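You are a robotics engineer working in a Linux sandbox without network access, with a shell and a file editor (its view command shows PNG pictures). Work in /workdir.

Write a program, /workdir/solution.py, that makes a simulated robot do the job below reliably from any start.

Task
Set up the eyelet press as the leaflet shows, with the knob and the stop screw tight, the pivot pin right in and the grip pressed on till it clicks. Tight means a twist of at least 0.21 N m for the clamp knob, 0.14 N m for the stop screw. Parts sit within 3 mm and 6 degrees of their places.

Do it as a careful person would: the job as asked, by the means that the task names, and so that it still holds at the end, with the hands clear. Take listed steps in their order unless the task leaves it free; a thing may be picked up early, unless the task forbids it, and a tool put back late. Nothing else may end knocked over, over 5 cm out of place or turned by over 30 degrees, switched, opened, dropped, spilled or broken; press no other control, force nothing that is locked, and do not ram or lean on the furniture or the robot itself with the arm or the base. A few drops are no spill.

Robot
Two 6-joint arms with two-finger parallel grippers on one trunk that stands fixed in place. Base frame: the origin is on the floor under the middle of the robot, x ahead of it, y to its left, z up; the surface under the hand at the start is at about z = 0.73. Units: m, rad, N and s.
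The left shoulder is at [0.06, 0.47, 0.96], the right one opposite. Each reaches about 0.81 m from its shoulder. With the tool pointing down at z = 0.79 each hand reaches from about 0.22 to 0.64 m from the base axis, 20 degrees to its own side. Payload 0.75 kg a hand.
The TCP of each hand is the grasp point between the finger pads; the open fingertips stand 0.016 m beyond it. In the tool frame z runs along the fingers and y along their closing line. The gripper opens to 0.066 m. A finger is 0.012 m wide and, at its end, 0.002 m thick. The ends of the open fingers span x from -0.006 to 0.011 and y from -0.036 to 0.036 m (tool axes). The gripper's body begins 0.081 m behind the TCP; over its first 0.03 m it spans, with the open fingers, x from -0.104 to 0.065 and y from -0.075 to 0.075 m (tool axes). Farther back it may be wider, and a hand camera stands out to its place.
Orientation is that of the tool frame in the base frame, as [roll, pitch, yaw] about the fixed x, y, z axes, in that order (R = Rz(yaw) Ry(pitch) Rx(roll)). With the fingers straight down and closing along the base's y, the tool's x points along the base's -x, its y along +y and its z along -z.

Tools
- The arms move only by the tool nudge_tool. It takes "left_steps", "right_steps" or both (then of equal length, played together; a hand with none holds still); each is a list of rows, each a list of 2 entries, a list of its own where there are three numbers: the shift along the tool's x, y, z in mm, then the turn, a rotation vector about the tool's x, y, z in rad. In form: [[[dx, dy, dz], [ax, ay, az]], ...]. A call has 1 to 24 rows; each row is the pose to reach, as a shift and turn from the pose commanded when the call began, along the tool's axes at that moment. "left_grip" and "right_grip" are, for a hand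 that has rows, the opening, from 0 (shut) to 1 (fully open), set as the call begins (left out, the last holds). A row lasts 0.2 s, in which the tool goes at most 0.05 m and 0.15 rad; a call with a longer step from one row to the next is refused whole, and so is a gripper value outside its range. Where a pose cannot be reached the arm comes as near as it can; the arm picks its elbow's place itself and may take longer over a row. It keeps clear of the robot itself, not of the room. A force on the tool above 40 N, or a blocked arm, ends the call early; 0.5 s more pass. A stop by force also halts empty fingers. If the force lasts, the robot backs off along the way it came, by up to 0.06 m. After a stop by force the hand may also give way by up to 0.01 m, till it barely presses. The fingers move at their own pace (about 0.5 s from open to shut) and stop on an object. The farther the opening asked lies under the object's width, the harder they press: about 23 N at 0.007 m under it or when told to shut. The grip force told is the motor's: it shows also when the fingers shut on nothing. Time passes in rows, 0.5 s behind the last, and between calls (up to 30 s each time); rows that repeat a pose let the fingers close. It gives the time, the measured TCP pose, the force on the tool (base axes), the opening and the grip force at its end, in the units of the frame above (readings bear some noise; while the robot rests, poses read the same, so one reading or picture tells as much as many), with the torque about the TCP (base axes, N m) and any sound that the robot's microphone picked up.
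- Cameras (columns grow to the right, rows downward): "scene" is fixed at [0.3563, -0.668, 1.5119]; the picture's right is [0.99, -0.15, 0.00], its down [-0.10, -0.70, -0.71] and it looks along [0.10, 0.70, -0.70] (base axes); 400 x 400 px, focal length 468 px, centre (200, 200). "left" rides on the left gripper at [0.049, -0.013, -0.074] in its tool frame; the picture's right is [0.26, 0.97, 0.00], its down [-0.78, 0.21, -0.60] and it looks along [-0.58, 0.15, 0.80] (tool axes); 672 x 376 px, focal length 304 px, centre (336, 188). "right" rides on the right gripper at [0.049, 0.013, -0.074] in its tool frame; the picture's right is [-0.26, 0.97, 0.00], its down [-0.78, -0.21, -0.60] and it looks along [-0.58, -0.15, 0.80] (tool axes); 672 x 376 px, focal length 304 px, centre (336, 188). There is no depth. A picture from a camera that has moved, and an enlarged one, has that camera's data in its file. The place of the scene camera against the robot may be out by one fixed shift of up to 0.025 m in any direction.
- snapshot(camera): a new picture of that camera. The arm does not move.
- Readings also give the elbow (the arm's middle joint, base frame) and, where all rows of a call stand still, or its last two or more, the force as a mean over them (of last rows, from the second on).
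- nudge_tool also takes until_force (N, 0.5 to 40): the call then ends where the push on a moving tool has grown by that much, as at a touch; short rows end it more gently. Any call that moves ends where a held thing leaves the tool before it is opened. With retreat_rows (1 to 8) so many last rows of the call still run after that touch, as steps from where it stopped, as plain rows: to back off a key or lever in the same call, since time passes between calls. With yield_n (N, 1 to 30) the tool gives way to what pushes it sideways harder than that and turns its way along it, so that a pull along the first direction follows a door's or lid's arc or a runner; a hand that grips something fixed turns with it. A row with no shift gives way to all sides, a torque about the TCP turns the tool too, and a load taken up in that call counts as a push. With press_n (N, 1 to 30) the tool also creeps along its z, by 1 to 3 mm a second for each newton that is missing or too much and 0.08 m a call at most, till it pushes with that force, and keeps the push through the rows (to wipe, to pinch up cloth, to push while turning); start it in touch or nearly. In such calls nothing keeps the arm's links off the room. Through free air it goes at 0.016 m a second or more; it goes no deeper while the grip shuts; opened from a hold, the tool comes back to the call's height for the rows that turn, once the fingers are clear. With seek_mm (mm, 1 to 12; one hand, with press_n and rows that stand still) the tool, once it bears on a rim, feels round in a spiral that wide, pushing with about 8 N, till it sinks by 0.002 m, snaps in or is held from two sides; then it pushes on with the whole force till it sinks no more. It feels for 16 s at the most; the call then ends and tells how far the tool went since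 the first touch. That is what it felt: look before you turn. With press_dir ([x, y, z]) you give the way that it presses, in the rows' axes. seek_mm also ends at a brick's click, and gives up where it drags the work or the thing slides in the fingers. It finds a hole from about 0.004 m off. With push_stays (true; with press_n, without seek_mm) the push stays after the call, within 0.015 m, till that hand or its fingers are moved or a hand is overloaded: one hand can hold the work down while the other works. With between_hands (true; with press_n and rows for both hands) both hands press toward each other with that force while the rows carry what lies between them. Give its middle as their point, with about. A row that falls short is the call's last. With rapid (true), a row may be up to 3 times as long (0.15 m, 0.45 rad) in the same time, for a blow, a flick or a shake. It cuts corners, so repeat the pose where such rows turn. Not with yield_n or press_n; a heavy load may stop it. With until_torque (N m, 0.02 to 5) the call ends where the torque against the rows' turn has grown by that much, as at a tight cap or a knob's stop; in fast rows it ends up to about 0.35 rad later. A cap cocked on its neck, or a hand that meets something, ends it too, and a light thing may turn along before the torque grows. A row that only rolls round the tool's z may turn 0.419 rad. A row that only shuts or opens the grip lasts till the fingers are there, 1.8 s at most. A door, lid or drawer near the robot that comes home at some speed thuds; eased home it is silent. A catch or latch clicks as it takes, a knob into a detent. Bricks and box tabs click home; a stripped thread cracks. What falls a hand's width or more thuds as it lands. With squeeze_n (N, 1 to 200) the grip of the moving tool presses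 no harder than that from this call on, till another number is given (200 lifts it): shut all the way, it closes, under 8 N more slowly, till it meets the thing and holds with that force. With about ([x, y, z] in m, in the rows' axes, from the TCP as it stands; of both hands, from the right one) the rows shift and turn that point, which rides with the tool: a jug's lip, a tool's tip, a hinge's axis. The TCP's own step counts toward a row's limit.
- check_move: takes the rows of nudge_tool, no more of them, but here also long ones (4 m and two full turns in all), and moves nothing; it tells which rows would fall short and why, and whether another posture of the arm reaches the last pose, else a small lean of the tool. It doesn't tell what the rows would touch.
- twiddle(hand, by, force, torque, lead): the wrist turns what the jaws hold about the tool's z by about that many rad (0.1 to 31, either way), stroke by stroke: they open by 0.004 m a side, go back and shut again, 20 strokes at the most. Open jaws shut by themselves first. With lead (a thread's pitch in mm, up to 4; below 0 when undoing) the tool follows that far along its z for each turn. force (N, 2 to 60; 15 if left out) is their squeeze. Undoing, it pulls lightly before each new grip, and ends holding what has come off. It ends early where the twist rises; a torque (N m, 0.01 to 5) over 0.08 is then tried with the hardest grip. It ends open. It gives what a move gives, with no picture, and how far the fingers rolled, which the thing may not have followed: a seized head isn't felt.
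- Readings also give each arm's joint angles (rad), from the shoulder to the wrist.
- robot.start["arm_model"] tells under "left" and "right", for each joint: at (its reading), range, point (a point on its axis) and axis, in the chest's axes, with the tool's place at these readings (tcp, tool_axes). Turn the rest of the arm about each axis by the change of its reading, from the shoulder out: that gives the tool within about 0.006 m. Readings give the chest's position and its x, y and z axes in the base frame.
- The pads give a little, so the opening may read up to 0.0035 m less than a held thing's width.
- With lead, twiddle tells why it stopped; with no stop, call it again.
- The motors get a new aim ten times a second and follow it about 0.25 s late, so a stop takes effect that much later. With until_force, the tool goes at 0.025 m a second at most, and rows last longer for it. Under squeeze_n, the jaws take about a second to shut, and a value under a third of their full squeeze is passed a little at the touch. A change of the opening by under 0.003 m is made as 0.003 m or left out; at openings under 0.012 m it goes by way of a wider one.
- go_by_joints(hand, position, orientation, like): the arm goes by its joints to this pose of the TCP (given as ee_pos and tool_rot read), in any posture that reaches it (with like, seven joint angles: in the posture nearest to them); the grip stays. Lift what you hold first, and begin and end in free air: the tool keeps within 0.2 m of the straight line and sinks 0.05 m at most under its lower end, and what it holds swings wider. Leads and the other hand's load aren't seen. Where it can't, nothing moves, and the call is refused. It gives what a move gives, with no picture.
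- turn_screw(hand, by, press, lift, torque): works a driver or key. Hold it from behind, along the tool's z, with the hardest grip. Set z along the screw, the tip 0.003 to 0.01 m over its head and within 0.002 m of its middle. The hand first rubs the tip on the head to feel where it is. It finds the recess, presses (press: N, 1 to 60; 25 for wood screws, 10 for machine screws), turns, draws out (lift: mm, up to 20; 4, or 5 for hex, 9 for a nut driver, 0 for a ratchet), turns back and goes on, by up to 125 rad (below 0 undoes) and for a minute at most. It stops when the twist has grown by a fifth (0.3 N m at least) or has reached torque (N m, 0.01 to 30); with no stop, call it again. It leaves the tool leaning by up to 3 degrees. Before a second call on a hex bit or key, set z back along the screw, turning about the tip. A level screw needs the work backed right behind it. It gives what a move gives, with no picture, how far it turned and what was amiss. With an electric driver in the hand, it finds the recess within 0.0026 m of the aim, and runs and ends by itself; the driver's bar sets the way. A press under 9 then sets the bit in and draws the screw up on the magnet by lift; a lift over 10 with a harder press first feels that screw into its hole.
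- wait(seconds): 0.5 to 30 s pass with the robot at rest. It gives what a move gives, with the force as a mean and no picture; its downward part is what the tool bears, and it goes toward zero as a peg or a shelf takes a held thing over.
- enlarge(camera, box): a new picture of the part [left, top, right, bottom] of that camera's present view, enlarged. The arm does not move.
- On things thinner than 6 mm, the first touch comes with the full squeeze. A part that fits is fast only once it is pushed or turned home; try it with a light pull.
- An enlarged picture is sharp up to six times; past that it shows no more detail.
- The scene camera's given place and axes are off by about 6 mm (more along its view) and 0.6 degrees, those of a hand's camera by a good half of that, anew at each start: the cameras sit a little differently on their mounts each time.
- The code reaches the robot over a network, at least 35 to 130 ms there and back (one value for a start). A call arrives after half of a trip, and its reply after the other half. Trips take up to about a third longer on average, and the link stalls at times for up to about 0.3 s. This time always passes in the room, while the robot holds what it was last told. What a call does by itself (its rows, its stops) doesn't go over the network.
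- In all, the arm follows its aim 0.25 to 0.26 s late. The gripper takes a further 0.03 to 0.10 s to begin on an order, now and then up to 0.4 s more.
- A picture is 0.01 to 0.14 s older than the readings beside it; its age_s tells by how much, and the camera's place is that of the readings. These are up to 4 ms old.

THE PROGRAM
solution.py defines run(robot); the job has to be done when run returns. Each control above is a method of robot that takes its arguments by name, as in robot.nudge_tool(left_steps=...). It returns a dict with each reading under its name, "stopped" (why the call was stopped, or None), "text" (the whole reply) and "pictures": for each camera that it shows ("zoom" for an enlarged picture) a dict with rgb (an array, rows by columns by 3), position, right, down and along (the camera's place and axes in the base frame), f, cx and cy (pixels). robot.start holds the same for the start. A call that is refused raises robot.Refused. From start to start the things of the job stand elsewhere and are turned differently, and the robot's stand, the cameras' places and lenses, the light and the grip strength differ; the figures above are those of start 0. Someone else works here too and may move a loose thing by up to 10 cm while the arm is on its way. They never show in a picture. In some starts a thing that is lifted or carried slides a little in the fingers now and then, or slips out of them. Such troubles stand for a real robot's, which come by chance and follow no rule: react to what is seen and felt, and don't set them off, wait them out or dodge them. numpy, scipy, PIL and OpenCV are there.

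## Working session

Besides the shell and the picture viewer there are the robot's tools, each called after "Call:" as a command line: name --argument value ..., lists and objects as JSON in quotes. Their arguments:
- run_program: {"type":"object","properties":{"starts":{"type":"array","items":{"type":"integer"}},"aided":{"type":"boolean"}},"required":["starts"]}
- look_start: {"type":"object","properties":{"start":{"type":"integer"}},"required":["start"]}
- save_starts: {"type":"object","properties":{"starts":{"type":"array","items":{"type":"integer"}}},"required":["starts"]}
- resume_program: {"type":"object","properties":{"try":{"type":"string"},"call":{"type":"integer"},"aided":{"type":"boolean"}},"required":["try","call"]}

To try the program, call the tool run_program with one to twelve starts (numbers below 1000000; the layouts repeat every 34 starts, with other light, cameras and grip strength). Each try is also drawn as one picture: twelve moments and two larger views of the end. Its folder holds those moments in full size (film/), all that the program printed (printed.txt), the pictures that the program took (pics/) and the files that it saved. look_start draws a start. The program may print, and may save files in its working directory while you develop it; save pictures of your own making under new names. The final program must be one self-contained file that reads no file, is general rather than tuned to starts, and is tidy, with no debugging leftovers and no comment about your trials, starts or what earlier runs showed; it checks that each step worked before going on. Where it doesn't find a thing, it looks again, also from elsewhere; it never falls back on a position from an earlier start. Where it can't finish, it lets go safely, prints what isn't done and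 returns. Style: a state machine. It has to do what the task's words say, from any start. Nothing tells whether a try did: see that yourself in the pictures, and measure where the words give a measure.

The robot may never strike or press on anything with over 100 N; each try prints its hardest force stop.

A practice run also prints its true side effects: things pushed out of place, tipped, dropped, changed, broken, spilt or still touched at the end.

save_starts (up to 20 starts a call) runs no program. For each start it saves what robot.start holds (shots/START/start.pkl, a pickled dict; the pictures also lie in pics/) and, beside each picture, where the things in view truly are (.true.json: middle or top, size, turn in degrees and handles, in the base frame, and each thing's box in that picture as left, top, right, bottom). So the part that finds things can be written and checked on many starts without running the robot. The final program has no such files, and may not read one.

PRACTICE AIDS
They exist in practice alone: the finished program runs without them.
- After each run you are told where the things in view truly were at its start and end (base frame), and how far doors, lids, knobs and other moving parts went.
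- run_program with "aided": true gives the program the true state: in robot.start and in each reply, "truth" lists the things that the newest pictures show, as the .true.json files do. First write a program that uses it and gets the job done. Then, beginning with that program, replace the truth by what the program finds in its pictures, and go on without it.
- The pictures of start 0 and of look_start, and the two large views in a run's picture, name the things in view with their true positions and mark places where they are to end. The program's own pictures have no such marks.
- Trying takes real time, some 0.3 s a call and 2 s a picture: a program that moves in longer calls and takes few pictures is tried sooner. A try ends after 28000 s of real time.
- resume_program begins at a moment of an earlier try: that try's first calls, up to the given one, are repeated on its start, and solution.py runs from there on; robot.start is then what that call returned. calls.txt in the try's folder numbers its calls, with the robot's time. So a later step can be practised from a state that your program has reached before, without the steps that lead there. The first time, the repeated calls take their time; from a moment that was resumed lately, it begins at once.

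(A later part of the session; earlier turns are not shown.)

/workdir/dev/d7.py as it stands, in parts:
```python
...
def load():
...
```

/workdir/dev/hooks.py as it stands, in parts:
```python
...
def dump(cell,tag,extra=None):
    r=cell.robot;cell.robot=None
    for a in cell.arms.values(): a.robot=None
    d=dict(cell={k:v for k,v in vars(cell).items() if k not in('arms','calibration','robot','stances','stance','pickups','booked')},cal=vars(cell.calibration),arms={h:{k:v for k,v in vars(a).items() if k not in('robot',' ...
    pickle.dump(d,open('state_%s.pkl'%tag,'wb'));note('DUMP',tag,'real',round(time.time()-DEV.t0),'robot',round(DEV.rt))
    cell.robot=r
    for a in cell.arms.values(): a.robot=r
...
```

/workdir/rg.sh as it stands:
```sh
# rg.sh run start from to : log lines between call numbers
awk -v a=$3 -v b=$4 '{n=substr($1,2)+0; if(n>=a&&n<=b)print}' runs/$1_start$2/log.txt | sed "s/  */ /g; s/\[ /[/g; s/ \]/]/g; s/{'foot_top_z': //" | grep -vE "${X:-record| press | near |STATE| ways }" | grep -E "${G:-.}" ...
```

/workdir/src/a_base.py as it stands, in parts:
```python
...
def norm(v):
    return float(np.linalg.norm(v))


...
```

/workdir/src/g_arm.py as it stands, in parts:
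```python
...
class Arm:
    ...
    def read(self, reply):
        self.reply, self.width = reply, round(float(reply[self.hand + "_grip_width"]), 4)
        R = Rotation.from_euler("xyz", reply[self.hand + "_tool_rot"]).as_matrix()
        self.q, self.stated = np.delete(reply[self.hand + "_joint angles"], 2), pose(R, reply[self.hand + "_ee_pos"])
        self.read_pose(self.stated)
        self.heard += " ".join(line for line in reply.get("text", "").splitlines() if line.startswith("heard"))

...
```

```bash
cd /workdir; ls runs | tail -2; X="record| press | ways " W=130 bash rg.sh 073 294 300 940 | grep -vE "near|scan|lead" | awk 'NR<=70'
```

```text
072_start294
073_start294
[302] STATE choosing die
[302] STATE checking die
[309] seated shoe 0.734 240 0.734 5 [-1.93 0.4 0.04] [-0.15 0. 0.] 0.812
[309] seated die 0.318 456 0.318 1 [-0.12 -0.18 5.86] [1.35 -0.91 0.] 0.769
[315] seated shoe 0.726 263 0.726 5 [-10.13 -0.47 0.04] [0.24 0.08 -0.] 0.734
[315] seated die 0.293 410 0.293 1 [0.67 -0.66 -0.72] [0.22 0.09 0.] 0.923
[321] seated shoe 0.683 283 0.683 5 [-10.75 0.31 0.36] [-0.21 0.01 0.] 0.816
[321] seated die 0.375 496 0.375 1 [-0.95 -0.75 4.28] [0.76 -1.99 0.01] 0.903
[321] TRUE die [-14.39 -0.79 31.58] yaw -147.0 tilt 34 
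[321] TROUBLE the die is not in its seat 
[321] STATE recovering die
[321] STATE choosing die
[321] STATE searching die
[326] try die 0.807 327 0.848 False False False [352.7 -70.68 762.49] 20
[326] STATE choosing die
[326] STATE restoring die
[332] seated shoe 0.827 250 0.827 5 [-9.79 -0.15 0.18] [-0.16 -0.06 0.] 0.477
[337] try knob 0.771 225 0.91 False True False [299.22 -72.34 763.83] 14.3
[342] in sight knob 0.0732
[343] in sight knob 0.0732
[345] at part [0.86 -1. -0.22]
[346] gripped knob 26.5 31.7
[348] inspect knob 0.764 273 [0.61 -0.2 -1.14] [1.46 -0.71 -1.73] 26.5
[348] STATE unloading die
[353] inspect knob 0.782 270 [-0.13 0.17 0.25] [-0.28 -0.09 0.32] 26.5
[358] in sight knob 0
[359] STATE choosing die
[359] STATE fetching die
[359] PLAN die r c3.2+1.5 t54 | r c1.9+1.5 t20 | l c1.6+1.9 t50 | l c3.4+1.9 t50
[364] in sight die 0
[366] in sight die 0
[369] at part [0.2 -0.21 -0.74]
[370] gripped die 20.6 32
[372] inspect die 0.842 283 [-0.25 -0.02 -0.19] [-1.68 -0.16 0.62] 20.6
[372] STATE choosing die
[372] STATE fetching die
[372] PLAN die r c2.2+0.0 t20 | l c1.6+1.9 t50 | l c3.4+1.9 t50
[378] inspect die 0.816 284 [0.06 -0. -0.09] [0. -0.03 -0.] 20.6
[383] in sight die 0
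[384] STATE choosing die
[384] STATE fetching die
[384] PLAN die l c1.6+1.9 t50 | l c3.4+1.9 t50
[390] in sight die 0
[392] in sight die 0
[395] at part [0.24 0.62 0.4]
[396] gripped die 20.4 32.2
[398] inspect die 0.701 278 [-0.12 0.12 0.48] [-0.11 -0.03 0.13] 20.4
[398] STATE choosing die
[398] STATE fetching die
[398] PLAN die l c3.6+0.0 t50
[398] STATE inserting die
[406] inspect die 0.768 277 [0.06 0.07 -0.08] [-0.14 -0.12 0.16] 20.4
[408] inspect die 0.79 262 [-0.06 -0. 0.07] [-0.01 0.06 0.02] 20.4
[408] drift [-0.03 -0.22 -0.07] off [-0.3 2.16 0.]
[412] step 5.3 0 9.56 [-0.46 -0.78 0.]
[413] step 5.3 4 9.35 [-0.35 -1.25 0.]
[415] inspect die 0.757 276 [-0.02 0.05 -0.03] [-0.13 -0.07 0.16] 20.4
[415] drift [0.35 -0.03 -0.27] off [-0.92 -2.95 0.]
[419] drift [-0.32 -0.41 -0.11] off [-0.37 -2.65 0.]
[423] step 5.3 0 10.2 [-0.34 -2.27 0.01]
[424] step 5.3 4 9.83 [0.25 -2.49 0.01]
[426] inspect die 0.78 277 [0.11 -0.03 -0.24] [-0.18 1.13 0.2] 20.4
[426] drift [0.35 0.03 -0.06] off [-1.64 -1.55 0.]
[428] drift [-0.51 -0.43 0.15] off [-0.77 -1.09 0.]
[432] step 5.3 0 8.56 [-0.04 -0.82 0.]
[433] step 5.3 4 0.773 [-2.01 0.36 -0.]
[434] step -1 0 0.867 [-0.76 -0.86 0.]
[434] STATE releasing die
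[439] STATE choosing die
[439] STATE checking die
```

```bash
cd /workdir && G="MOVED|poke|TROUBLE|TRUE|STATE (press|restor|insert|tight|making)|gripped|rake " X="rake option" W=120 bash rg.sh 073 294 439 940 | uniq | awk 'NR<=60'
```

```text
[444] TRUE die [-11.2 -2.91 25.71] yaw 138.0 tilt 0 
[447] TRUE shoe [-44.23 -2.09 18.83] yaw -91 tilt 0 
[447] STATE pressing shoe
[454] MOVED shoe by [10. 0. 0.] tilt 0 0 since 453
[454] MOVED die by [10. 0. 0.] tilt 0 0 since 453
[454] poke 1.5 [-0.32 -0.11 -0.29] [-10.71 22.8 4.3]
[455] poke 3 [-0.03 -0.27 0.35] [-9.81 13. 0.9]
[464] TRUE shoe [-33.27 -1.91 18.85] yaw -91 tilt 0 
[467] TRUE die [-0.31 -2.84 25.88] yaw 138.0 tilt 0 
[470] TRUE shoe [-33.28 -1.78 18.86] yaw -91 tilt 0 
[480] gripped knob 26.4 32.3
[482] STATE inserting knob
[535] MOVED shoe by [-1. -5. 10.] tilt 0 90 since 534
[535] MOVED die by [59.03 69.98 -14.] tilt 0 104 since 534
[552] TRUE die [57.76 67.27 11.85] yaw -57 tilt 104 
[552] TROUBLE the die is not in its seat 
[568] TRUE shoe [-35.25 -6.71 28.87] yaw -3 tilt 90 
[595] STATE restoring die
[718] TROUBLE the knob was not found 
[829] TROUBLE the knob was not found 
[829] STATE making_room die
[829] TROUBLE there is no way to handle the die 
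[829] STATE making_room die
[829] TROUBLE there is no way to handle the die 
[829] STATE making_room die
[829] TROUBLE there is no way to handle the die 
[829] STATE making_room die
[829] TROUBLE there is no way to handle the die 
[829] STATE making_room die
[829] TROUBLE there is no way to handle the die 
[829] STATE making_room die
[829] TROUBLE there is no way to handle the die 
[829] STATE making_room die
[829] TROUBLE there is no way to handle the die 
[829] STATE making_room die
[829] TROUBLE there is no way to handle the die 
[829] STATE making_room die
[829] TROUBLE there is no way to handle the die 
[829] STATE making_room die
[829] TROUBLE there is no way to handle the die 
[829] STATE making_room die
[829] TROUBLE there is no way to handle the die 
[829] STATE making_room die
[829] TROUBLE there is no way to handle the die 
[829] STATE making_room die
[829] TROUBLE there is no way to handle the die 
[829] STATE making_room die
[829] TROUBLE there is no way to handle the die 
[829] STATE making_room die
[829] TROUBLE there is no way to handle the die 
[829] STATE making_room die
[829] TROUBLE there is no way to handle the die 
[829] STATE making_room die
[829] TROUBLE there is no way to handle the die 
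[829] STATE making_room die
[829] TROUBLE there is no way to handle the die 
```

```bash
cd /workdir && cat src/l_fit.py
```

```text
# ------------------------------------------------------------------- fitting

COARSE_TO_FINE = (14, 8, 5, 3, 2, 1.5)
BLOCKED = 0.0028
# From so far above its seat the ram slides down by itself, whereas it would jam if it were drawn out.
GUIDED = 0.065
# The hand with the grip may see no more of the lever than so many edge points at the tip of its tang.
TANG_EDGES = 40


class Shifted(Trouble):
    """A part sits in the fingers otherwise than its stance needs."""


class Fitter(Handler):
    """Brings parts into their seats."""

    def __init__(self, robot):
        super().__init__(robot)
        self.drift_doubt, self.at_seat, self.watched, self.stances = np.eye(3), None, None, {}

    def release(self, stance):
        """How far before its seat a stance has the part."""
        return SEATS[self.held[stance.hand][0]].entry - norm(stance.place.exits[0])

    def target(self, stance, distance):
        """The tool's pose that holds the part so far before its seat.

        A part that meets a rim skids the way that the arm gives, so it is aimed a little to the other side of its hole.
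        """
        arm, name = self.arms[stance.hand], self.held[stance.hand][0]
        seat, frame = SEATS[name], self.frame(name)
        P = seat.offered(frame, distance)
        skid = skid_way(stance.hand, arm.q, P[:3, 3], frame[:3, :3] @ seat.way) * 0.0008 * (distance > seat.rim - 0.0046)
        return shifted(self.carried(stance.hand, P, stance.T), arm.drift - skid)

    def misfit(self, hand):
        """How far the held part is from its seat: along its way in, and across it."""
        name, G = self.held[hand]
        frame, seat = self.frame(name), SEATS[name]
        way, place = frame[:3, :3] @ seat.way, shifted(frame @ seat.T, self.arms[hand].drift)
        d = gap(matched(name, self.arms[hand].tool() @ G, place), place)[0]
        return d @ way, d - way * (d @ way)

    def fit_near(self, eye, view, name, T, point):
        """Fits a thing whose turn is known well in an enlarged picture; gives a point's shift and its covariance.

        Where the column hides most of the shoe from a watching camera, the press stands in for it.
        """
        shape, prior, others = SHAPES[name], pinned(spread(0.0015, 0.006), T, point), self.screens(eye, [name])
        worth = partial(merit, enough=TANG_EDGES) if name == "lever" and name in self.placed else merit
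        fit = max((fit_edges(shape, T, [view], prior, others, widths) for widths in (COARSE_TO_FINE, COARSE_TO_FINE[2:])), key=worth)
        if worth(fit) < 0.62 and name == "shoe" and name in self.placed and eye not in self.held:
            return self.fit_near(eye, view, "press", self.calibration.press, point)
        if worth(fit) < 0.62:
            swung = slid(view.crop(point, 0.06, 2500), shape, T, 18, others)[1]
            again = fit_edges(shape, shifted(T, apply(swung @ inv(T), point) - point), [view], prior, others, COARSE_TO_FINE[1:])
            fit = again if worth(again) > max(worth(fit) + 0.1, 0.55) else fit
        ray = point - view.T[:3, 3]
        cover = fit.doubt(point, 0.006) + np.outer(ray, ray) * 0.01 ** 2 + np.eye(3) * 0.0001 ** 2
        shift = apply(fit.T @ inv(T), point) - point
        note("  near", eye, name, merit(fit), fit.count, shift @ self.calibration.press[:3, :3] / MM, np.sqrt(np.diag(cover)) / MM)
        show("near_" + name, view, [(shape, fit.T)], others)
        return (shift, cover) if worth(fit) > 0.4 and view.inside(view.project(point)[0]) else (np.zeros(3), np.eye(3))

    def gauge_lever(self, hand, view):
        """Finds in a side view how far the lever sticks out of the fingers, which that hand's own camera cannot tell."""
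        tool, others = self.arms[hand].tool(), self.screens(OTHER[hand], ["lever"])
        T = tool @ self.held[hand][1]
        fits = [fit_edges(SHAPES["lever"], shifted(T, T[:3, 2] * d * MM), [view], spread(0.002, 0.01), others, (6, 4, 2.5, 1.5), most=300)
                for d in range(-21, 22, 3)]
        fit = max(fits, key=lambda f: merit(f) - 10 * norm(gap(T, f.T)[0]))
        note("gauge", merit(fit), fit.count, gap(T, fit.T)[0] @ T[:3, :3] / MM, np.round([merit(f) for f in fits], 2))
        show("gauge", view, [(SHAPES["lever"], fit.T)], others)
        if merit(fit) > 0.5:
            self.held[hand] = ("lever", inv(tool) @ shifted(T, T[:3, 2] * (gap(T, fit.T)[0] @ T[:3, 2])))

    def gauge_tilt(self, hand, view):
        """Finds in a side view how far a part has swung between the fingers, which its own camera misses if it sees it end on."""
        tool, (name, G) = self.arms[hand].tool(), self.held[hand]
        shape, others, pinch = SHAPES[name], self.screens(OTHER[hand], [name]), apply(tool, PINCH)
        starts = [turned(tool @ G, tool[:3, 1] * a * DEG, pinch) for a in sorted(range(-36, 37, 6), key=abs)]
        prior = spread(0.0015, (0.01, 0.06, 0.01), tool[:3, :3])
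        fits = [fit_edges(shape, T, [view], pinned(prior, T, pinch), others, (5, 3, 2, 1.5), most=300) for T in starts]
        fit = max(fits, key=merit)
        angle = swing((tool @ G)[:3, 2], fit.T[:3, 2]) @ tool[:3, 1]
        note("gauge tilt", merit(fit), merit(fits[0]), fit.count, angle / DEG)
        show("gauge", view, [(shape, fit.T)], others)
        if merit(fit) > 0.6 and abs(angle) > 8 * DEG:
            self.held[hand] = (name, turned(G, EY * angle, PINCH))
            self.check_held(hand)

    def gauge_swing(self, eye, view):
        """Finds in a view from above how the lever is turned within its play on the pin, where a touch may have moved it."""
        T, others = self.things["lever"], self.screens(eye, ["lever"])
        starts = [turned(T, EZ * a * DEG, T[:3, 3]) for a in np.linspace(-5, 5, 21)]
        prior = spread(0.001, (0.002, 0.002, 0.01))
        fits = [fit_edges(SHAPES["lever"], S, [view], pinned(prior, S, T[:3, 3]), others, (6, 4, 2.5, 1.5), most=300) for S in starts]
        enough = np.clip(np.median([fit.count for fit in fits]), TANG_EDGES, 120)
        fit = max(fits, key=lambda f: merit(f, enough) - norm(gap(T, f.T)[1]))
        angle = swing(T[:3, 2], unit(apply(fit.T, EZ * 0.17) - T[:3, 3]))[2]
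        note("gauge swing", merit(fit, enough), fit.count, angle / DEG)
        if merit(fit, enough) > 0.55:
            self.things["lever"] = turned(T, EZ * angle, T[:3, 3])

    def sight_seat(self, hand, eye):
        """Sees a held part and its seat in one picture, and so learns how far the arm's readings drift from the truth."""
        arm, (name, G) = self.arms[hand], self.held[hand]
        seat, frame = SEATS[name], self.frame(name)
        mouth, centre = seat.before(frame, seat.rim)[:3, 3], middle(name, arm.tool() @ G)
        view = self.look(eye, (mouth + centre) / 2, max(0.036, norm(mouth - centre) / 2 + 0.02))
        if eye == hand:
            self.check_held(hand, view)
        elif not self.sight_press(eye, [self.look(eye), view]):
            return
        elif name == "lever":
            self.gauge_lever(hand, view.crop(mouth, 0.045, 2500))
        elif name in TWISTS:
            self.gauge_tilt(hand, view.crop(centre, 0.045, 3000))
        if name == "grip" and abs(unit(mouth - view.T[:3, 3]) @ frame[:3, 0]) < 0.7:
            self.gauge_swing(eye, view.crop(mouth, 0.06, 2500))
        T = arm.tool() @ self.held[hand][1]
        host, host_doubt = self.fit_near(eye, view, seat.host, self.things.get(seat.host, self.calibration.press), mouth)
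        part, part_doubt = self.fit_near(eye, view, name, T, matched(name, T, frame @ seat.T)[:3, 3])
        news, noise = host - part - arm.drift, host_doubt + part_doubt
        doubt = self.drift_doubt * max(1, news @ np.linalg.solve(self.drift_doubt + noise, news) / 3)
        gain = doubt @ np.linalg.inv(doubt + noise)
        arm.drift, self.drift_doubt = arm.drift + gain @ news, doubt - gain @ doubt + np.eye(3) * 0.0002 ** 2
        note("drift", arm.drift @ frame[:3, :3] / MM, "off", -self.misfit(hand)[1] @ frame[:3, :3] / MM)

    def broadside(self, hand, name, point):
        """The side from which a hand can well look across a part's way in."""
        side = unit((SHOULDER[hand] - point) * (1, 1, 0)) + 0.65 * EZ
        way = self.frame(name)[:3, :3] @ SEATS[name].way * (1, 1, 0)
        return side - 0.8 * way * (side @ way)

    def watch(self, hand):
        """Brings the other hand's camera to where it sees the held part's way in from another side."""
        name, other = self.held[hand][0], OTHER[hand]
        mouth = SEATS[name].before(self.frame(name), SEATS[name].entry + 0.004)[:3, 3]
        return other != self.steadying and self.visit(other, mouth, 0.17, self.broadside(other, name, mouth), without=[name], room=0.03)

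    def check_room(self, stance):
        """Makes sure that the hand still has room at the seat after the part has swung between its fingers."""
        hand, T = stance.hand, self.target(stance, self.release(stance))
        q, space = inverse(hand, T), self.spaces(self.held[hand][0])[hand]
        if norm(gap(T, stance.T)[1]) > 4 * DEG and (q is None or space.crowding(q, self.arms[hand].width, -0.0015) == math.inf):
            raise Shifted("the " + self.held[hand][0] + " has shifted in the fingers")

    def line_up(self, stance, attempt):
        """Holds the part right before its seat; later attempts try to either side, where the cameras leave the most doubt."""
        hand, arm, name = stance.hand, self.arms[stance.hand], self.held[stance.hand][0]
        arm.drift, self.drift_doubt = np.zeros(3), np.eye(3) * 0.001 ** 2
        self.sight_seat(hand, hand)
        if self.watched is None and (attempt or name == "lever" or np.trace(self.drift_doubt) > 0.0015 ** 2):
            self.watched = self.watch(hand)
        if self.watched:
            self.sight_seat(hand, OTHER[hand])
        way = self.frame(name)[:3, :3] @ SEATS[name].way
        across = np.eye(3) - np.outer(way, way)
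        sizes, axes = np.linalg.eigh(across @ self.drift_doubt @ across)
        outward = axes[:, -1] * np.sign(axes[:, -1] @ (stance.T[:3, 3] - SHOULDER[hand]))
        arm.drift = arm.drift + outward * (-1) ** (attempt + 1) * math.sqrt(attempt // 2 * sizes[-1] * 0.7)
        arm.drift = arm.drift + across @ self.rng.normal(size=3) * 0.0001 * max(attempt - 3, 0)
        self.check_room(stance)
        arm.settle(self.target(stance, SEATS[name].entry), self.held[hand][1][:3, 3], 0.0009, 3)

    def push(self, stance, distance, force=0.0):
        """Moves the held part toward a place on its way in, leaning on it with a force; tells whether the arm was stopped.

        The lever goes a little high, so that its nose clears the edge of the floor between the cheeks.
        """
        arm, name = self.arms[stance.hand], self.held[stance.hand][0]
        way = self.frame(name)[:3, :3] @ SEATS[name].way
        T = shifted(self.target(stance, distance), EZ * 0.0008 * (name == "lever"))
        stopped = arm.line(T, free=False, pace=0.004, push=way * force)
        along, across = self.misfit(stance.hand)
        note("step", distance / MM, force, along / MM, -across @ self.calibration.press[:3, :3] / MM)
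        self.check_grip(stance.hand)
        if along < distance + BLOCKED:
            arm.drift = arm.drift - 0.3 * across * (1, 1, name != "lever")
        return bool(stopped)

    def advance(self, stance):
        """Moves a lined-up part in by steps, a little harder where it sticks; tells whether it went straight in."""
        arm, name = self.arms[stance.hand], self.held[stance.hand][0]
        last, lined_up = self.release(stance) - 0.002, arm.drift
        first = max(SEATS[name].rim - 0.0045, last)
        for distance in np.linspace(first, last, math.ceil((first - last) / 0.009) + 1):
            forces = {"spring": (0,), "knob": (0, 1.5), "lever": (0,) if distance == first else (0, 3), "pin": (0, 4, 7)}
            for force in forces.get(name, (0, 4)):
                if self.push(stance, distance, force) or norm(arm.drift - lined_up) > 0.0025:
                    return False
                if self.misfit(stance.hand)[0] < max(distance, last + 0.0017) + BLOCKED:
                    break
            else:
                return False
        return True

    def centre_knob(self, stance):
        """Draws the shoe's hole right over the thread with the knob that hangs in it, and lets the knob drop in from the middle.

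        A knob that meets its thread off centre jumps into line and knocks the die out of the shoe.
        """
        hand, arm, press, thread = stance.hand, self.arms[stance.hand], self.calibration.press, SEATS["knob"].T[:3, 3]
        prior, hover = spread((0.003, 0.001, 0.0002), (0.002, 0.002, 0.02), press[:3, :3]), 0.013
        for attempt in range(40):
            views = [self.look(hand, apply(press, (-0.04, 0, 0.02)), 0.055)]
            self.check_held(hand, views[0])
            foot = fit_edges(SHAPES["press"], press, views, spread(0.002, 0.005), self.screens(hand, ["press"]), COARSE_TO_FINE[1:]).T
            shoe = fit_edges(SHAPES["shoe"], foot @ SEATS["shoe"].T, views, prior, self.screens(hand, ["shoe"]), COARSE_TO_FINE[1:])
            hole = (apply(shoe.T, (-0.06, 0, 0)) - apply(foot, thread)) * (1, 1, 0) * (merit(shoe) > 0.4)
            tip = (arm.tool() @ self.held[hand][1])[:3, 3] - apply(foot, thread) - EZ * hover
            note("centre", merit(shoe), hole @ press[:3, :3] / MM, tip @ press[:3, :3] / MM)
            astray = norm(hole) > 0.00032 + 0.00002 * attempt
            if not astray and norm(tip[:2]) < 0.00042 + 0.00001 * attempt:
                arm.grip(stance.opening)
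                return stance
            arm.drift = arm.drift - 0.35 * (tip + unit(hole) * 0.00085 if astray else tip)
            T = self.target(stance, hover)
            arm.line(shifted(T, EZ * 0.002), T, free=False, pace=0.004)
        return None

    def catch(self, stance):
        """Gives a screw a short turn in the mouth of its thread; gives the stance after it if a light pull shows that it has caught."""
        hand, space = stance.hand, self.spaces(self.held[stance.hand][0])[stance.hand]
        for angle in (24, 15, 8):
            after = stance.screwed(angle * DEG)
            if after.cost < math.inf:
                after.check(space)
            if after.cost < stance.cost + 4:
                break
        else:
            after.opening, after.back = stance.opening, stance.back
        self.push(after, THREAD - 0.0018)
        height = self.misfit(hand)[0]
        self.push(after, height + 0.0036)
        felt = self.misfit(hand)[0]
        self.check_held(hand)
        seen = self.misfit(hand)[0]
        if seen < THREAD - 0.0025 or min(felt, seen) > height + 0.0014:
            return None
        self.push(after, height)
        return after

    def cradle(self, stance, depth=0.0005):
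        """Brings the lever's nose down to the floor between the cheeks and so deep to their back; there its eye lines up with their holes.

        The lever swings between the fingers once its nose bears on the floor, or else if it rubs on a cheek and stays too high.
        """
        hand, arm, lead, before = stance.hand, self.arms[stance.hand], np.zeros(3), self.held[stance.hand][1]
        way = self.calibration.press[:3, :3] @ SEATS["lever"].way
        for attempt in range(12):
            self.check_held(hand)
            along, across = self.misfit(hand)
            left = way * along + across + self.calibration.press[:3, 1] * depth
            note("cradle", -left @ self.calibration.press[:3, :3] / MM)
            swung = attempt > 1 and norm(gap(before, self.held[hand][1])[1]) > 2.5 * DEG
            if swung or max(left @ way - depth / 2, abs(left[2])) < 0.0007 + 0.0002 * attempt:
                break
            lead += 0.4 * np.clip(left, -0.0015, 0.0015) * bool(attempt)
            with contextlib.suppress(Trouble):
                arm.line(shifted(self.target(stance, 0), lead + self.calibration.press[:3, 1] * depth), free=False, pace=0.004)
        return stance if left[2] > -0.003 and left @ way < 0.004 else None

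    def slide_on(self, stance):
        """Slides the grip up to its catch; it stops short if the tang has gone along its outside."""
        self.push(stance, 0, 4)
        return stance if self.misfit(stance.hand)[0] < 0.0065 else None

    def insert(self, stance):
        """Lines a held part up by sight and moves it in, anew whenever it meets the rim; gives the stance in which it ends.

        A screw that does not come out for a new attempt has caught its thread.
        """
        hand, arm, name = stance.hand, self.arms[stance.hand], self.held[stance.hand][0]
        seat, self.watched, depths = SEATS[name], None, itertools.cycle((0.001, 0.0025, -0.001, 0.004))
        finishes = {"knob": self.centre_knob, "screw": self.catch, "lever": self.cradle, "grip": self.slide_on}
        arm.drift, arm.heard, knocks = np.zeros(3), "", arm.knocks
        self.park(OTHER[hand])
        self.travel(hand, inverse(hand, shifted(stance.T, stance.place.exits[-1])))
        self.sight_press(hand, [self.look(hand)])
        self.check_held(hand)
        self.check_room(stance)
        arm.line(self.target(stance, seat.entry))
        self.way_out[hand], self.at_seat = (stance.T, stance.place.exits[0], stance.opening), name
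        for attempt in range(10):
            self.line_up(stance, attempt)
            if self.advance(stance) and (after := finishes[name](stance) if name in finishes else stance):
                return after
            along = self.misfit(hand)[0]
            if name == "ram" and along < GUIDED:
                return stance
            arm.line(shifted(arm.tool(), self.frame(name)[:3, :3] @ seat.way * (along - seat.entry)), free=False, pace=0.006)
            if name in TWISTS and self.misfit(hand)[0] < THREAD + 0.0025:
                self.push(stance, along)
                return stance
            if arm.knocks > knocks + 1:
                break
            if self.steadying and along < seat.rim - 0.005:
                self.cradle(self.stances["lever"], next(depths))
        raise Trouble("the " + name + " does not go in")
```

```bash
cd /workdir && X="record| press | ways |STATE" W=130 bash rg.sh 073 294 480 540
```

```text
[480] gripped knob 26.4 32.3
[482] inspect knob 0.803 263 [0.11 0.32 -0.53] [-0.23 0.28 0.27] 26.4
[482] PLAN knob l c3.8+0.0 t50
[488] inspect knob 0.744 266 [0.03 -0.06 0.05] [0.01 0.12 -0.02] 26.4
[490] inspect knob 0.778 267 [-0.03 -0.18 0.02] [0.31 -0.07 -0.37] 26.4
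[490] near left shoe 0.849 192 [-0.83 -0.17 0.91] [0.97 0.33 0.66]
[490] near left knob 0.742 403 [0.02 -0.09 -0.] [0.92 0.33 0.59]
[490] drift [-0.17 -0.29 0.46] off [-0.7 0.42 0.]
[491] step 13.5 0 13.7 [-0.73 0.42 -0.]
[492] inspect knob 0.747 239 [-0.13 -0.02 0.23] [0.13 -0.27 -0.16] 26.4
[492] centre 0.803 [-0.34 0.75 0.] [-0.27 1.11 0.9]
[494] inspect knob 0.759 236 [-0.04 0.12 0.08] [-0.13 -0. 0.16] 26.4
[494] centre 0.791 [-0.19 0.8 0.] [-0.4 0.65 0.23]
[496] inspect knob 0.765 233 [0.06 -0.03 -0.09] [0.07 -0.04 -0.08] 26.4
[496] centre 0.812 [-0.36 0.63 0.] [-0.08 -0.54 -0.64]
[498] inspect knob 0.751 237 [-0.05 0.02 0.08] [-0.17 0. 0.2] 26.4
[498] centre 0.772 [-0.17 0.06 0.] [0.74 -0.94 0.1]
[500] inspect knob 0.762 238 [0.02 0.07 -0.06] [-0.1 -0.02 0.12] 26.4
[500] centre 0.813 [-0.14 0.62 0.] [-0.09 1.14 -1.62]
[502] inspect knob 0.76 235 [0.03 0. -0.05] [0.01 -0.05 -0.01] 26.4
[502] centre 0.791 [-0.14 0.79 0.] [-0.22 1.04 -1.56]
[504] inspect knob 0.74 243 [-0.06 0.02 0.1] [0.01 0.08 -0.02] 26.4
[504] centre 0.802 [-0.58 -0.31 0.] [0.4 -1.25 0.85]
[506] inspect knob 0.74 242 [0.07 -0.04 -0.07] [-0.02 0.04 0.03] 26.4
[506] centre 0.792 [0.25 -0.6 0.] [0.85 -1.33 0.93]
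[508] inspect knob 0.76 237 [0. -0.01 -0.01] [0.02 -0.07 -0.02] 26.4
[508] centre 0.793 [0.09 0. 0.] [-0.05 0.61 -1.77]
[510] inspect knob 0.761 232 [-0.07 0.01 0.1] [0.04 -0.33 -0.04] 26.4
[510] centre 0.789 [-0.75 0.76 0.] [0.25 0.65 -1.41]
[512] inspect knob 0.752 232 [-0.03 -0.07 0.05] [0.08 -0.13 -0.09] 26.4
[512] centre 0.832 [-0.24 0.78 0.] [-0.29 0.03 -0.97]
[514] inspect knob 0.761 234 [0.01 0.07 -0.03] [-0.05 -0.01 0.06] 26.4
[514] centre 0.782 [0.25 0.75 0.] [0.33 0.4 -1.14]
[516] inspect knob 0.754 240 [-0.01 0.05 0.07] [-0.09 0.09 0.11] 26.4
[516] centre 0.781 [-0.16 0.48 0.] [0.34 -0.47 -0.32]
[518] inspect knob 0.753 238 [-0.01 -0.11 0.] [0.18 -0.01 -0.21] 26.4
[518] centre 0.807 [0.6 -0.3 0.] [1.08 -1.05 0.32]
[520] inspect knob 0.75 233 [-0.02 -0.03 0.04] [0.06 -0.07 -0.07] 26.4
[520] centre 0.778 [-0.02 0.75 0.] [-0.12 1.06 -1.26]
[522] inspect knob 0.755 241 [-0.08 -0.09 0.14] [0.11 -0.29 -0.13] 26.4
[522] centre 0.812 [-0.17 0.33 0.] [0.38 -1.07 1.45]
[524] inspect knob 0.76 235 [0.1 0.16 -0.18] [-0.27 0.06 0.32] 26.4
[524] centre 0.818 [-0.26 0.62 0.] [-0.56 0.4 0.42]
[526] inspect knob 0.754 240 [-0.05 0.02 0.11] [-0.02 0.02 0.02] 26.4
[526] centre 0.807 [-0.6 -0.63 0.] [0.15 -1.69 1.04]
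[528] inspect knob 0.754 234 [0.04 -0. -0.13] [0.04 -0.06 -0.05] 26.4
[528] centre 0.779 [-0.67 0.59 0.] [0.29 0.86 -0.39]
[530] inspect knob 0.76 242 [-0.02 -0. 0.09] [0. 0.04 -0.] 26.4
[530] centre 0.775 [-0.32 0.1 0.] [0.6 -0.67 1.24]
[532] inspect knob 0.754 243 [-0.04 -0.1 0.07] [0.14 -0.09 -0.17] 26.4
[532] centre 0.792 [-0.69 -0.19 0.] [0.72 -0.75 0.95]
[534] inspect knob 0.758 240 [0.03 -0.04 -0.11] [0.11 0.01 -0.13] 26.4
[534] centre 0.79 [-0.6 0.2 0.] [0.21 0.53 -0.35]
[535] MOVED shoe by [-1. -5. 10.] tilt 0 90 since 534
[535] MOVED die by [59.03 69.98 -14.] tilt 0 104 since 534
[540] seated shoe 0.337 276 0.337 5 [-4.06 2.6 -2.3] [-0.14 -0.01 0.] 0.0912
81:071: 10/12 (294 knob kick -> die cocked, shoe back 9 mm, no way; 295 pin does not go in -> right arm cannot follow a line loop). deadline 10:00
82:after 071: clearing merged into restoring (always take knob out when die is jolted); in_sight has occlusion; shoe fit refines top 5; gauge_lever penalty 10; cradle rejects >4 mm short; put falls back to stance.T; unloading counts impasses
```

```bash
cd /workdir && cat > dev/kn.py <<'E'
import glob,re,sys,numpy as np
rows=[]
for f in sorted(glob.glob('/workdir/runs/0*/log.txt')):
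    run=f.split('/')[3]
    if int(run[:3])<int(sys.argv[1]): continue
    L=open(f).read().split('\n');i=0
    while i<len(L):
        if '] centre ' in L[i]:
            n=0;last=i;j=i
            while j<len(L) and ('] centre ' in L[j] or 'inspect' in L[j] or 'MOVED' in L[j] or 'TEXT' in L[j]):
                if '] centre ' in L[j]: n+=1;last=j
                j+=1
            v=[np.array(x.split(),float) for x in re.findall(r'\[([-\d. e]+)\]',L[last])]
            call=int(v[0][0]);after=[l for l in L[last:last+80] if l.startswith('[') and int(l[1:l.index(']')])<=call+32]
            kick=any('die is not in' in l for l in after);mv=[l for l in after if 'MOVED' in l and ('shoe' in l or 'die' in l) and int(l[1:l.index(']')])<=call+4]
            plan=[l for l in L[:last] if 'PLAN knob' in l];near=[l for l in L[:last] if 'near' in l and 'knob' in l]
            rows.append((run,call,n,v[1][:2],v[2],kick,bool(mv),plan[-1].split('knob')[1] if plan else '',re.findall(r'\[([-\d. e]+)\]',near[-1])[-1] if near else ''))
            i=j
        i+=1
for r in rows:
    if r[5] or r[6] or len(sys.argv)>2: print(*r)
print(len(rows),'iters',np.percentile([r[2] for r in rows],[25,50,75,90,100]))
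import pickle;pickle.dump(rows,open('/tmp/kn.pkl','wb'))
E
python dev/kn.py 46
```

```text
050_start68 235 1 [0.66 0.3 ] [ 0.19 -0.29  1.65] True True  l c3.6+0.0 t80 0.97 0.14 0.14
051_start108 295 1 [-0.86  0.68] [-0.24  1.51 -1.62] False True  l c0.5+0.0 t50 0.96 0.17 0.6 
051_start108 297 1 [-0.45  0.6 ] [-1.3   1.47 -1.68] False True  l c0.5+0.0 t50 0.96 0.17 0.6 
053_start73 432 1 [-0.54 -0.32] [-1.69 -0.25 -0.9 ] True False  r c0.3+0.0 t40 0.33 0.88 0.68
053_start73 434 1 [-0.95 -0.62] [-0.73 -0.25  0.23] True False  r c0.3+0.0 t40 0.33 0.88 0.68
053_start73 436 1 [0.07 0.45] [0.65 0.64 0.58] True False  r c0.3+0.0 t40 0.33 0.88 0.68
053_start73 438 1 [0.3  0.59] [0.98 1.   1.1 ] True False  r c0.3+0.0 t40 0.33 0.88 0.68
053_start73 440 1 [0.38 0.54] [-0.7   0.67 -1.42] True True  r c0.3+0.0 t40 0.33 0.88 0.68
053_start73 442 1 [-0.57 -0.02] [ 0.08 -0.2  -1.99] True True  r c0.3+0.0 t40 0.33 0.88 0.68
054_start140 242 1 [-0.55 -0.52] [-0.58 -0.88  3.28] True False  l c0.5+0.0 t50 0.96 0.41 0.49
054_start140 244 1 [-0.64 -0.69] [-0.59 -1.05 -0.64] True False  l c0.5+0.0 t50 0.96 0.41 0.49
054_start140 246 1 [-0.62 -0.65] [-0.7  -0.24 -0.3 ] True True  l c0.5+0.0 t50 0.96 0.41 0.49
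054_start140 248 1 [-0.68 -0.64] [-0.38 -0.01 -1.43] True True  l c0.5+0.0 t50 0.96 0.41 0.49
054_start152 208 1 [ 0.07 -0.47] [ 0.66 -1.25  4.66] True False  l c1.6+0.0 t59 0.39 0.49 1.22
054_start152 210 1 [ 0.12 -0.45] [ 0.43 -1.36 -0.99] True True  l c1.6+0.0 t59 0.39 0.49 1.22
054_start152 212 1 [-0.02  0.49] [0.29 0.13 0.92] True True  l c1.6+0.0 t59 0.39 0.49 1.22
055_start149 224 1 [-0.31 -1.22] [-0.05 -0.04 -1.25] True False  l c1.2+0.0 t70 0.77 0.73 0.2 
055_start149 226 1 [-0.87 -1.16] [ 0.15  0.36 -0.48] True False  l c1.2+0.0 t70 0.77 0.73 0.2 
055_start149 228 1 [-0.47 -0.59] [-0.66  0.33  0.7 ] True False  l c1.2+0.0 t70 0.77 0.73 0.2 
055_start149 230 1 [-0.75 -1.03] [ 0.43 -0.37  1.11] True False  l c1.2+0.0 t70 0.77 0.73 0.2 
055_start149 232 1 [ 0.05 -0.94] [ 1.43 -0.26  1.86] True False  l c1.2+0.0 t70 0.77 0.73 0.2 
055_start149 234 1 [-0.4 -0.6] [-0.11  0.68 -1.58] True True  l c1.2+0.0 t70 0.77 0.73 0.2 
055_start149 236 1 [-0.69 -0.7 ] [-0.47  0.08  0.55] True True  l c1.2+0.0 t70 0.77 0.73 0.2 
055_start149 492 1 [-2.22 -0.15] [-2.16 -0.65 -0.75] True False  l c0.6+0.0 t60 0.76 0.75 0.36
055_start149 494 1 [-1.99 -0.61] [-1.61 -1.14  0.77] True False  l c0.6+0.0 t60 0.76 0.75 0.36
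055_start149 496 1 [-1.11 -0.66] [-0.1   0.17 -1.11] True False  l c0.6+0.0 t60 0.76 0.75 0.36
055_start149 498 1 [-0.94 -0.99] [-1.31 -0.66 -0.47] True False  l c0.6+0.0 t60 0.76 0.75 0.36
055_start149 500 1 [-0.75  0.45] [-0.64  1.39 -1.03] True False  l c0.6+0.0 t60 0.76 0.75 0.36
055_start149 502 1 [-0.71  0.41] [ 0.05  1.28 -0.69] True False  l c0.6+0.0 t60 0.76 0.75 0.36
055_start149 504 1 [-0.46  0.07] [-0.21 -0.44  1.25] True False  l c0.6+0.0 t60 0.76 0.75 0.36
055_start178 218 1 [0.26 0.11] [-0.59 -0.08  2.15] True False  l c0.5+0.0 t51 0.91 0.49 0.51
055_start178 220 1 [-0.08  0.12] [-1.07 -0.08 -1.28] True False  l c0.5+0.0 t51 0.91 0.49 0.51
055_start178 222 1 [-0.49  0.31] [-1.05  1.06 -1.39] True True  l c0.5+0.0 t51 0.91 0.49 0.51
055_start178 224 1 [-0.61  0.29] [-0.1   0.01  1.28] True True  l c0.5+0.0 t51 0.91 0.49 0.51
055_start187 163 1 [-0.49  0.  ] [-0.02  0.37  1.74] True True  l c2.4+0.0 t60 0.33 0.45 1.12
056_start216 274 1 [-0.18 -0.76] [-0.35 -1.28  1.32] True False  l c1.2+0.0 t50 1.46 1.52 1.59
056_start216 276 1 [-0.   0.3] [-1.45  0.76 -2.61] True False  l c1.2+0.0 t50 1.46 1.52 1.59
056_start216 278 1 [ 0.18 -0.65] [ 0.27 -1.11  1.81] True False  l c1.2+0.0 t50 1.46 1.52 1.59
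056_start216 280 1 [ 0.15 -0.6 ] [ 0.25 -0.71  1.1 ] True False  l c1.2+0.0 t50 1.46 1.52 1.59
056_start216 282 1 [ 0.25 -0.24] [ 0.27  0.05 -0.18] True True  l c1.2+0.0 t50 1.46 1.52 1.59
066_start43 310 1 [0.32 0.17] [-0.42  0.85  0.95] True False  l c0.9+0.0 t50 1.08 0.25 0.54
066_start43 312 1 [0.44 0.17] [-0.23  1.05 -0.35] True False  l c0.9+0.0 t50 1.08 0.25 0.54
066_start43 314 1 [ 0.04 -0.7 ] [-0.61 -1.43  0.73] True False  l c0.9+0.0 t50 1.08 0.25 0.54
066_start43 316 1 [ 0.2  -0.72] [-0.09 -0.51 -0.22] True False  l c0.9+0.0 t50 1.08 0.25 0.54
066_start43 318 1 [-0.3   0.31] [-0.85  1.1  -1.86] True False  l c0.9+0.0 t50 1.08 0.25 0.54
066_start43 320 1 [-0.74  0.63] [-0.33  0.93 -2.74] True False  l c0.9+0.0 t50 1.08 0.25 0.54
066_start43 322 1 [-0.05 -0.  ] [ 0.39 -0.33  0.99] True True  l c0.9+0.0 t50 1.08 0.25 0.54
066_start43 324 1 [-0.14  0.02] [0.38 0.13 0.3 ] True True  l c0.9+0.0 t50 1.08 0.25 0.54
066_start43 796 1 [-0.57  0.65] [0.05 0.27 0.59] True False  r c1.1+0.0 t60 0.56 0.89 0.34
066_start43 798 1 [-0.33  0.91] [ 0.52 -0.08 -0.86] True False  r c1.1+0.0 t60 0.56 0.89 0.34
066_start43 800 1 [0.02 0.83] [ 0.93 -0.4  -1.63] True False  r c1.1+0.0 t60 0.56 0.89 0.34
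066_start43 802 1 [0.05 0.62] [ 0.02 -0.86 -0.94] True False  r c1.1+0.0 t60 0.56 0.89 0.34
066_start43 804 1 [0.  0.4] [ 0.43 -1.69  0.1 ] True False  r c1.1+0.0 t60 0.56 0.89 0.34
066_start43 806 1 [0.04 0.4 ] [ 0.28 -1.26  0.43] True False  r c1.1+0.0 t60 0.56 0.89 0.34
066_start43 808 1 [0.08 0.53] [0.06 0.33 1.16] True False  r c1.1+0.0 t60 0.56 0.89 0.34
066_start55 239 1 [0.79 0.51] [-0.41  1.24 -0.01] False True  l c0.7+0.0 t60 1.01 2.48 0.97
066_start55 241 1 [ 0.76 -0.24] [ 0.71 -1.26  3.33] False True  l c0.7+0.0 t60 1.01 2.48 0.97
070_start265 216 1 [ 0.5  -0.45] [ 0.51 -0.27  5.19] False True  l c3.2+0.0 t80 0.68 0.8  0.14
070_start265 218 1 [ 0.51 -0.57] [ 1.   -0.25  4.97] False True  l c3.2+0.0 t80 0.68 0.8  0.14
071_start294 305 1 [0.41 1.07] [0.27 0.14 0.4 ] True False  r c5.0+0.0 t60 0.28 1.03 0.35
071_start294 307 1 [0.4 1.2] [-0.42  0.25 -0.04] True False  r c5.0+0.0 t60 0.28 1.03 0.35
071_start294 309 1 [0.4  1.06] [ 0.44 -0.02  0.86] True False  r c5.0+0.0 t60 0.28 1.03 0.35
071_start294 311 1 [0.29 0.85] [-0.53 -0.59 -0.16] True False  r c5.0+0.0 t60 0.28 1.03 0.35
071_start294 313 1 [-0.05  0.15] [-0.77 -1.53  0.37] True False  r c5.0+0.0 t60 0.28 1.03 0.35
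071_start294 315 1 [-0.07 -0.04] [-0.38 -1.84 -1.  ] True False  r c5.0+0.0 t60 0.28 1.03 0.35
071_start294 317 1 [-0.17  0.2 ] [-1.2  -0.27 -1.67] True True  r c5.0+0.0 t60 0.28 1.03 0.35
071_start294 319 1 [0.23 0.54] [ 0.41 -0.26  0.88] True True  r c5.0+0.0 t60 0.28 1.03 0.35
072_start294 523 1 [0.26 0.48] [ 0.17  0.63 -1.03] True False  l c2.0+0.0 t50 0.89 0.3  0.53
072_start294 525 1 [0.19 0.5 ] [ 0.23  1.23 -1.41] True False  l c2.0+0.0 t50 0.89 0.3  0.53
072_start294 527 1 [ 0.54 -0.79] [ 0.76 -1.1   3.14] True False  l c2.0+0.0 t50 0.89 0.3  0.53
072_start294 529 1 [-0.27  0.51] [-0.92  1.39 -2.39] True False  l c2.0+0.0 t50 0.89 0.3  0.53
072_start294 531 1 [-0.1   0.22] [-0.7  -0.58  1.46] True False  l c2.0+0.0 t50 0.89 0.3  0.53
072_start294 533 1 [-0.14  0.01] [-0.63 -0.81  1.59] True False  l c2.0+0.0 t50 0.89 0.3  0.53
072_start294 535 1 [-0.09 -0.05] [-0.1  -0.42  1.54] True False  l c2.0+0.0 t50 0.89 0.3  0.53
073_start294 520 1 [-0.02  0.75] [-0.12  1.06 -1.26] True False  l c3.8+0.0 t50 0.92 0.33 0.59
073_start294 522 1 [-0.17  0.33] [ 0.38 -1.07  1.45] True False  l c3.8+0.0 t50 0.92 0.33 0.59
073_start294 524 1 [-0.26  0.62] [-0.56  0.4   0.42] True False  l c3.8+0.0 t50 0.92 0.33 0.59
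073_start294 526 1 [-0.6  -0.63] [ 0.15 -1.69  1.04] True False  l c3.8+0.0 t50 0.92 0.33 0.59
073_start294 528 1 [-0.67  0.59] [ 0.29  0.86 -0.39] True False  l c3.8+0.0 t50 0.92 0.33 0.59
073_start294 530 1 [-0.32  0.1 ] [ 0.6  -0.67  1.24] True False  l c3.8+0.0 t50 0.92 0.33 0.59
073_start294 532 1 [-0.69 -0.19] [ 0.72 -0.75  0.95] True True  l c3.8+0.0 t50 0.92 0.33 0.59
073_start294 534 1 [-0.6  0.2] [ 0.21  0.53 -0.35] True True  l c3.8+0.0 t50 0.92 0.33 0.59
1323 iters [ 1.  1.  1.  1. 12.]
```

```bash
cd /workdir && cat > dev/kn2.py <<'E'
import pickle,numpy as np
rows=pickle.load(open('/tmp/kn.pkl','rb'));G=[]
for r in rows:
    if G and G[-1][-1][0]==r[0] and r[1]-G[-1][-1][1]<=4: G[-1].append(r)
    else: G.append([r])
print(len(G),'drops',sum(g[-1][5] for g in G),'kicks')
n=np.array([sum(r[2] for r in g) for g in G]);k=np.array([g[-1][5] for g in G]);run=np.array([int(g[0][0][:3]) for g in G])
t=np.array([float(g[-1][7].split('t')[-1]) if g[-1][7] else -1 for g in G]);h=np.array([g[-1][7].split()[0]=='l' if g[-1][7] else 0 for g in G])
z=np.array([g[-1][4][2] for g in G]);tip=np.array([np.linalg.norm(g[-1][4][:2]) for g in G]);hole=np.array([np.linalg.norm(g[-1][3]) for g in G]);rel=np.array([np.linalg.norm(g[-1][3]-g[-1][4][:2]) for g in G])
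def tab(name,v,edges): print(name,' '.join('%g..%g:%d/%d'%(a,b,k[(v>=a)&(v<b)].sum(),((v>=a)&(v<b)).sum()) for a,b in zip(edges,edges[1:])))
tab('run',run,[46,50,54,57,64,68,72,80]);tab('iters',n,[1,2,4,7,12,20,50]);tab('tilt',t,[-1,0,15,25,35,45,55,65,75,100]);tab('left',h*1,[0,1,2]);tab('z',z,[-5,-1.5,-.75,0,.75,1.5,3,9]);tab('tip',tip,[0,.2,.3,.4,.5,.6,3]);tab('hole',hole,[0,.2,.3,.4,.5,.6,.8,3]);tab('rel',rel,[0,.2,.4,.6,.8,1,3])
E
python dev/kn2.py; grep -n "knob" src/c_models.py | cut -c1-250; grep -n "THREAD\b.*=" src/*.py | head -3 | cut -c1-200
```

```text
165 drops 14 kicks
run 46..50:0/28 50..54:2/31 54..57:7/37 57..64:0/13 64..68:2/15 68..72:1/38 72..80:2/3
iters 1..2:2/11 2..4:1/22 4..7:3/41 7..12:4/50 12..20:1/28 20..50:3/13
tilt -1..0:0/0 0..15:0/0 15..25:0/0 25..35:0/0 35..45:1/3 45..55:6/59 55..65:5/74 65..75:1/10 75..100:1/19
left 0..1:3/22 1..2:11/143
z -5..-1.5:1/10 -1.5..-0.75:1/40 -0.75..0:2/37 0..0.75:2/46 0.75..1.5:5/17 1.5..3:3/14 3..9:0/1
tip 0..0.2:1/28 0.2..0.3:2/30 0.3..0.4:5/50 0.4..0.5:5/47 0.5..0.6:1/8 0.6..3:0/2
hole 0..0.2:2/12 0.2..0.3:0/26 0.3..0.4:1/34 0.4..0.5:3/20 0.5..0.6:3/25 0.6..0.8:3/26 0.8..3:2/22
rel 0..0.2:0/10 0.2..0.4:3/28 0.4..0.6:5/48 0.6..0.8:3/39 0.8..1:3/29 1..3:0/11
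112:def knob_shape():
225:          "knob": knob_shape(), "screw": screw_shape(), "spring": spring_shape(), "ram": ram_shape(),
src/k_work.py:9:TWISTS, PITCH, THREAD = {"knob": 0.21, "screw": 0.14}, 0.001, 0.0061
src/n_job.py:154:        if self.confirm("knob", Fit(SEATS["knob"].before(self.frame("knob"), THREAD))) and (chain := self.plan("knob", aside=True)):
```

```bash
cd /workdir && for d in runs/070_start* runs/071_start*; do a=$(grep -m1 "TRUE shoe" $d/log.txt | sed 's/.*yaw \([-0-9.]*\).*/\1/'); b=$(grep "TRUE knob" $d/log.txt | head -2| sed 's/.*yaw \([-0-9.]*\).*/\1/' | tr '\n' ' '); echo -n "$a: $b| "; done; echo; sed -n 92,122p src/c_models.py | cut -c1-200; grep -h -A3 "535\]" runs/073_start294/log.txt | cut -c1-200 | head -5
```

```text
-90: -85 -112.0 | -92: 121.0 98 | -82: -146.0 -176.0 | -78: -141.0 -173.0 | -54: -171.0 153.0 | -85: -109.0 -137.0 | -97: -144.0 178.0 | -84: -178.0 152.0 | -76: 166.0 131.0 | -77: -135.0 171.0 | -79: -170.0 160.0 | -93: -168.0 150.0 | -98: 173.0 144.0 | -57: -170.0 163.0 | -94: 174.0 142.0 | 41: 140.0 105.0 | -83: -145.0 177.0 | -88: 111.0 80 | -57: -139.0 -162.0 | -80: -148.0 -170.0 | -79: 144.0 119.0 | -91: 161.0 135.0 | -90: | -75: -121.0 -149.0 | 
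        s.pieces += [(p + EY * width / 2) * [1, side, 1] for p in FINGER.pieces]
    return s.done()


def turned_shape(*sections, step=0.5):
    """A turned part from its tip up; each section is a convex stretch of the profile."""
    s = Shape(step)
    profile = [p for section in sections for p in section]
    s.lathe([(0, profile[0][1])] + profile + [(0, profile[-1][1])])
    for section in sections:
        s.rod(section)
    return s


def die_shape():
    stem, r, neck, top = V(6.14), 11.0, V(9.32), V(20.82)
    return turned_shape([(stem - 1, 0), (stem, 1), (stem, neck)], [(r, neck), (r, V(18.61)), (V(9.01), top)],
                        [(V(4.46), top), (V(3.17), V(23.17))]).done()


def knob_shape():
    stem, boss, r, collar, chin, top = V(2.70), V(6.73), 14.0, V(17.91), V(26.00), 39.0
    s = turned_shape([(stem - 0.7, 0), (stem, 0.7), (stem, collar)], [(boss, collar), (boss, chin)])
    head = [(V(12.86), chin), (r, V(26.97)), (r, V(37.04)), (V(11.94), top)]
    s.lathe([(boss, chin)] + head + [(0, top)], n=64, flute=V(1.33) / r)
    s.rod([(radius - 0.4, z) for radius, z in head])
    return s.done()


def screw_shape():
    stem, boss, r, collar, chin, top = V(2.52), V(5.26), V(10.63), V(9.09), V(23.08), 33.0
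[535] MOVED shoe by [-1. -5. 10.] tilt 0 90 since 534
[535] MOVED die by [ 59.03  69.98 -14.  ] tilt 0 104 since 534
[535] STATE releasing knob
[536] STATE choosing knob
[536] STATE checking die
```

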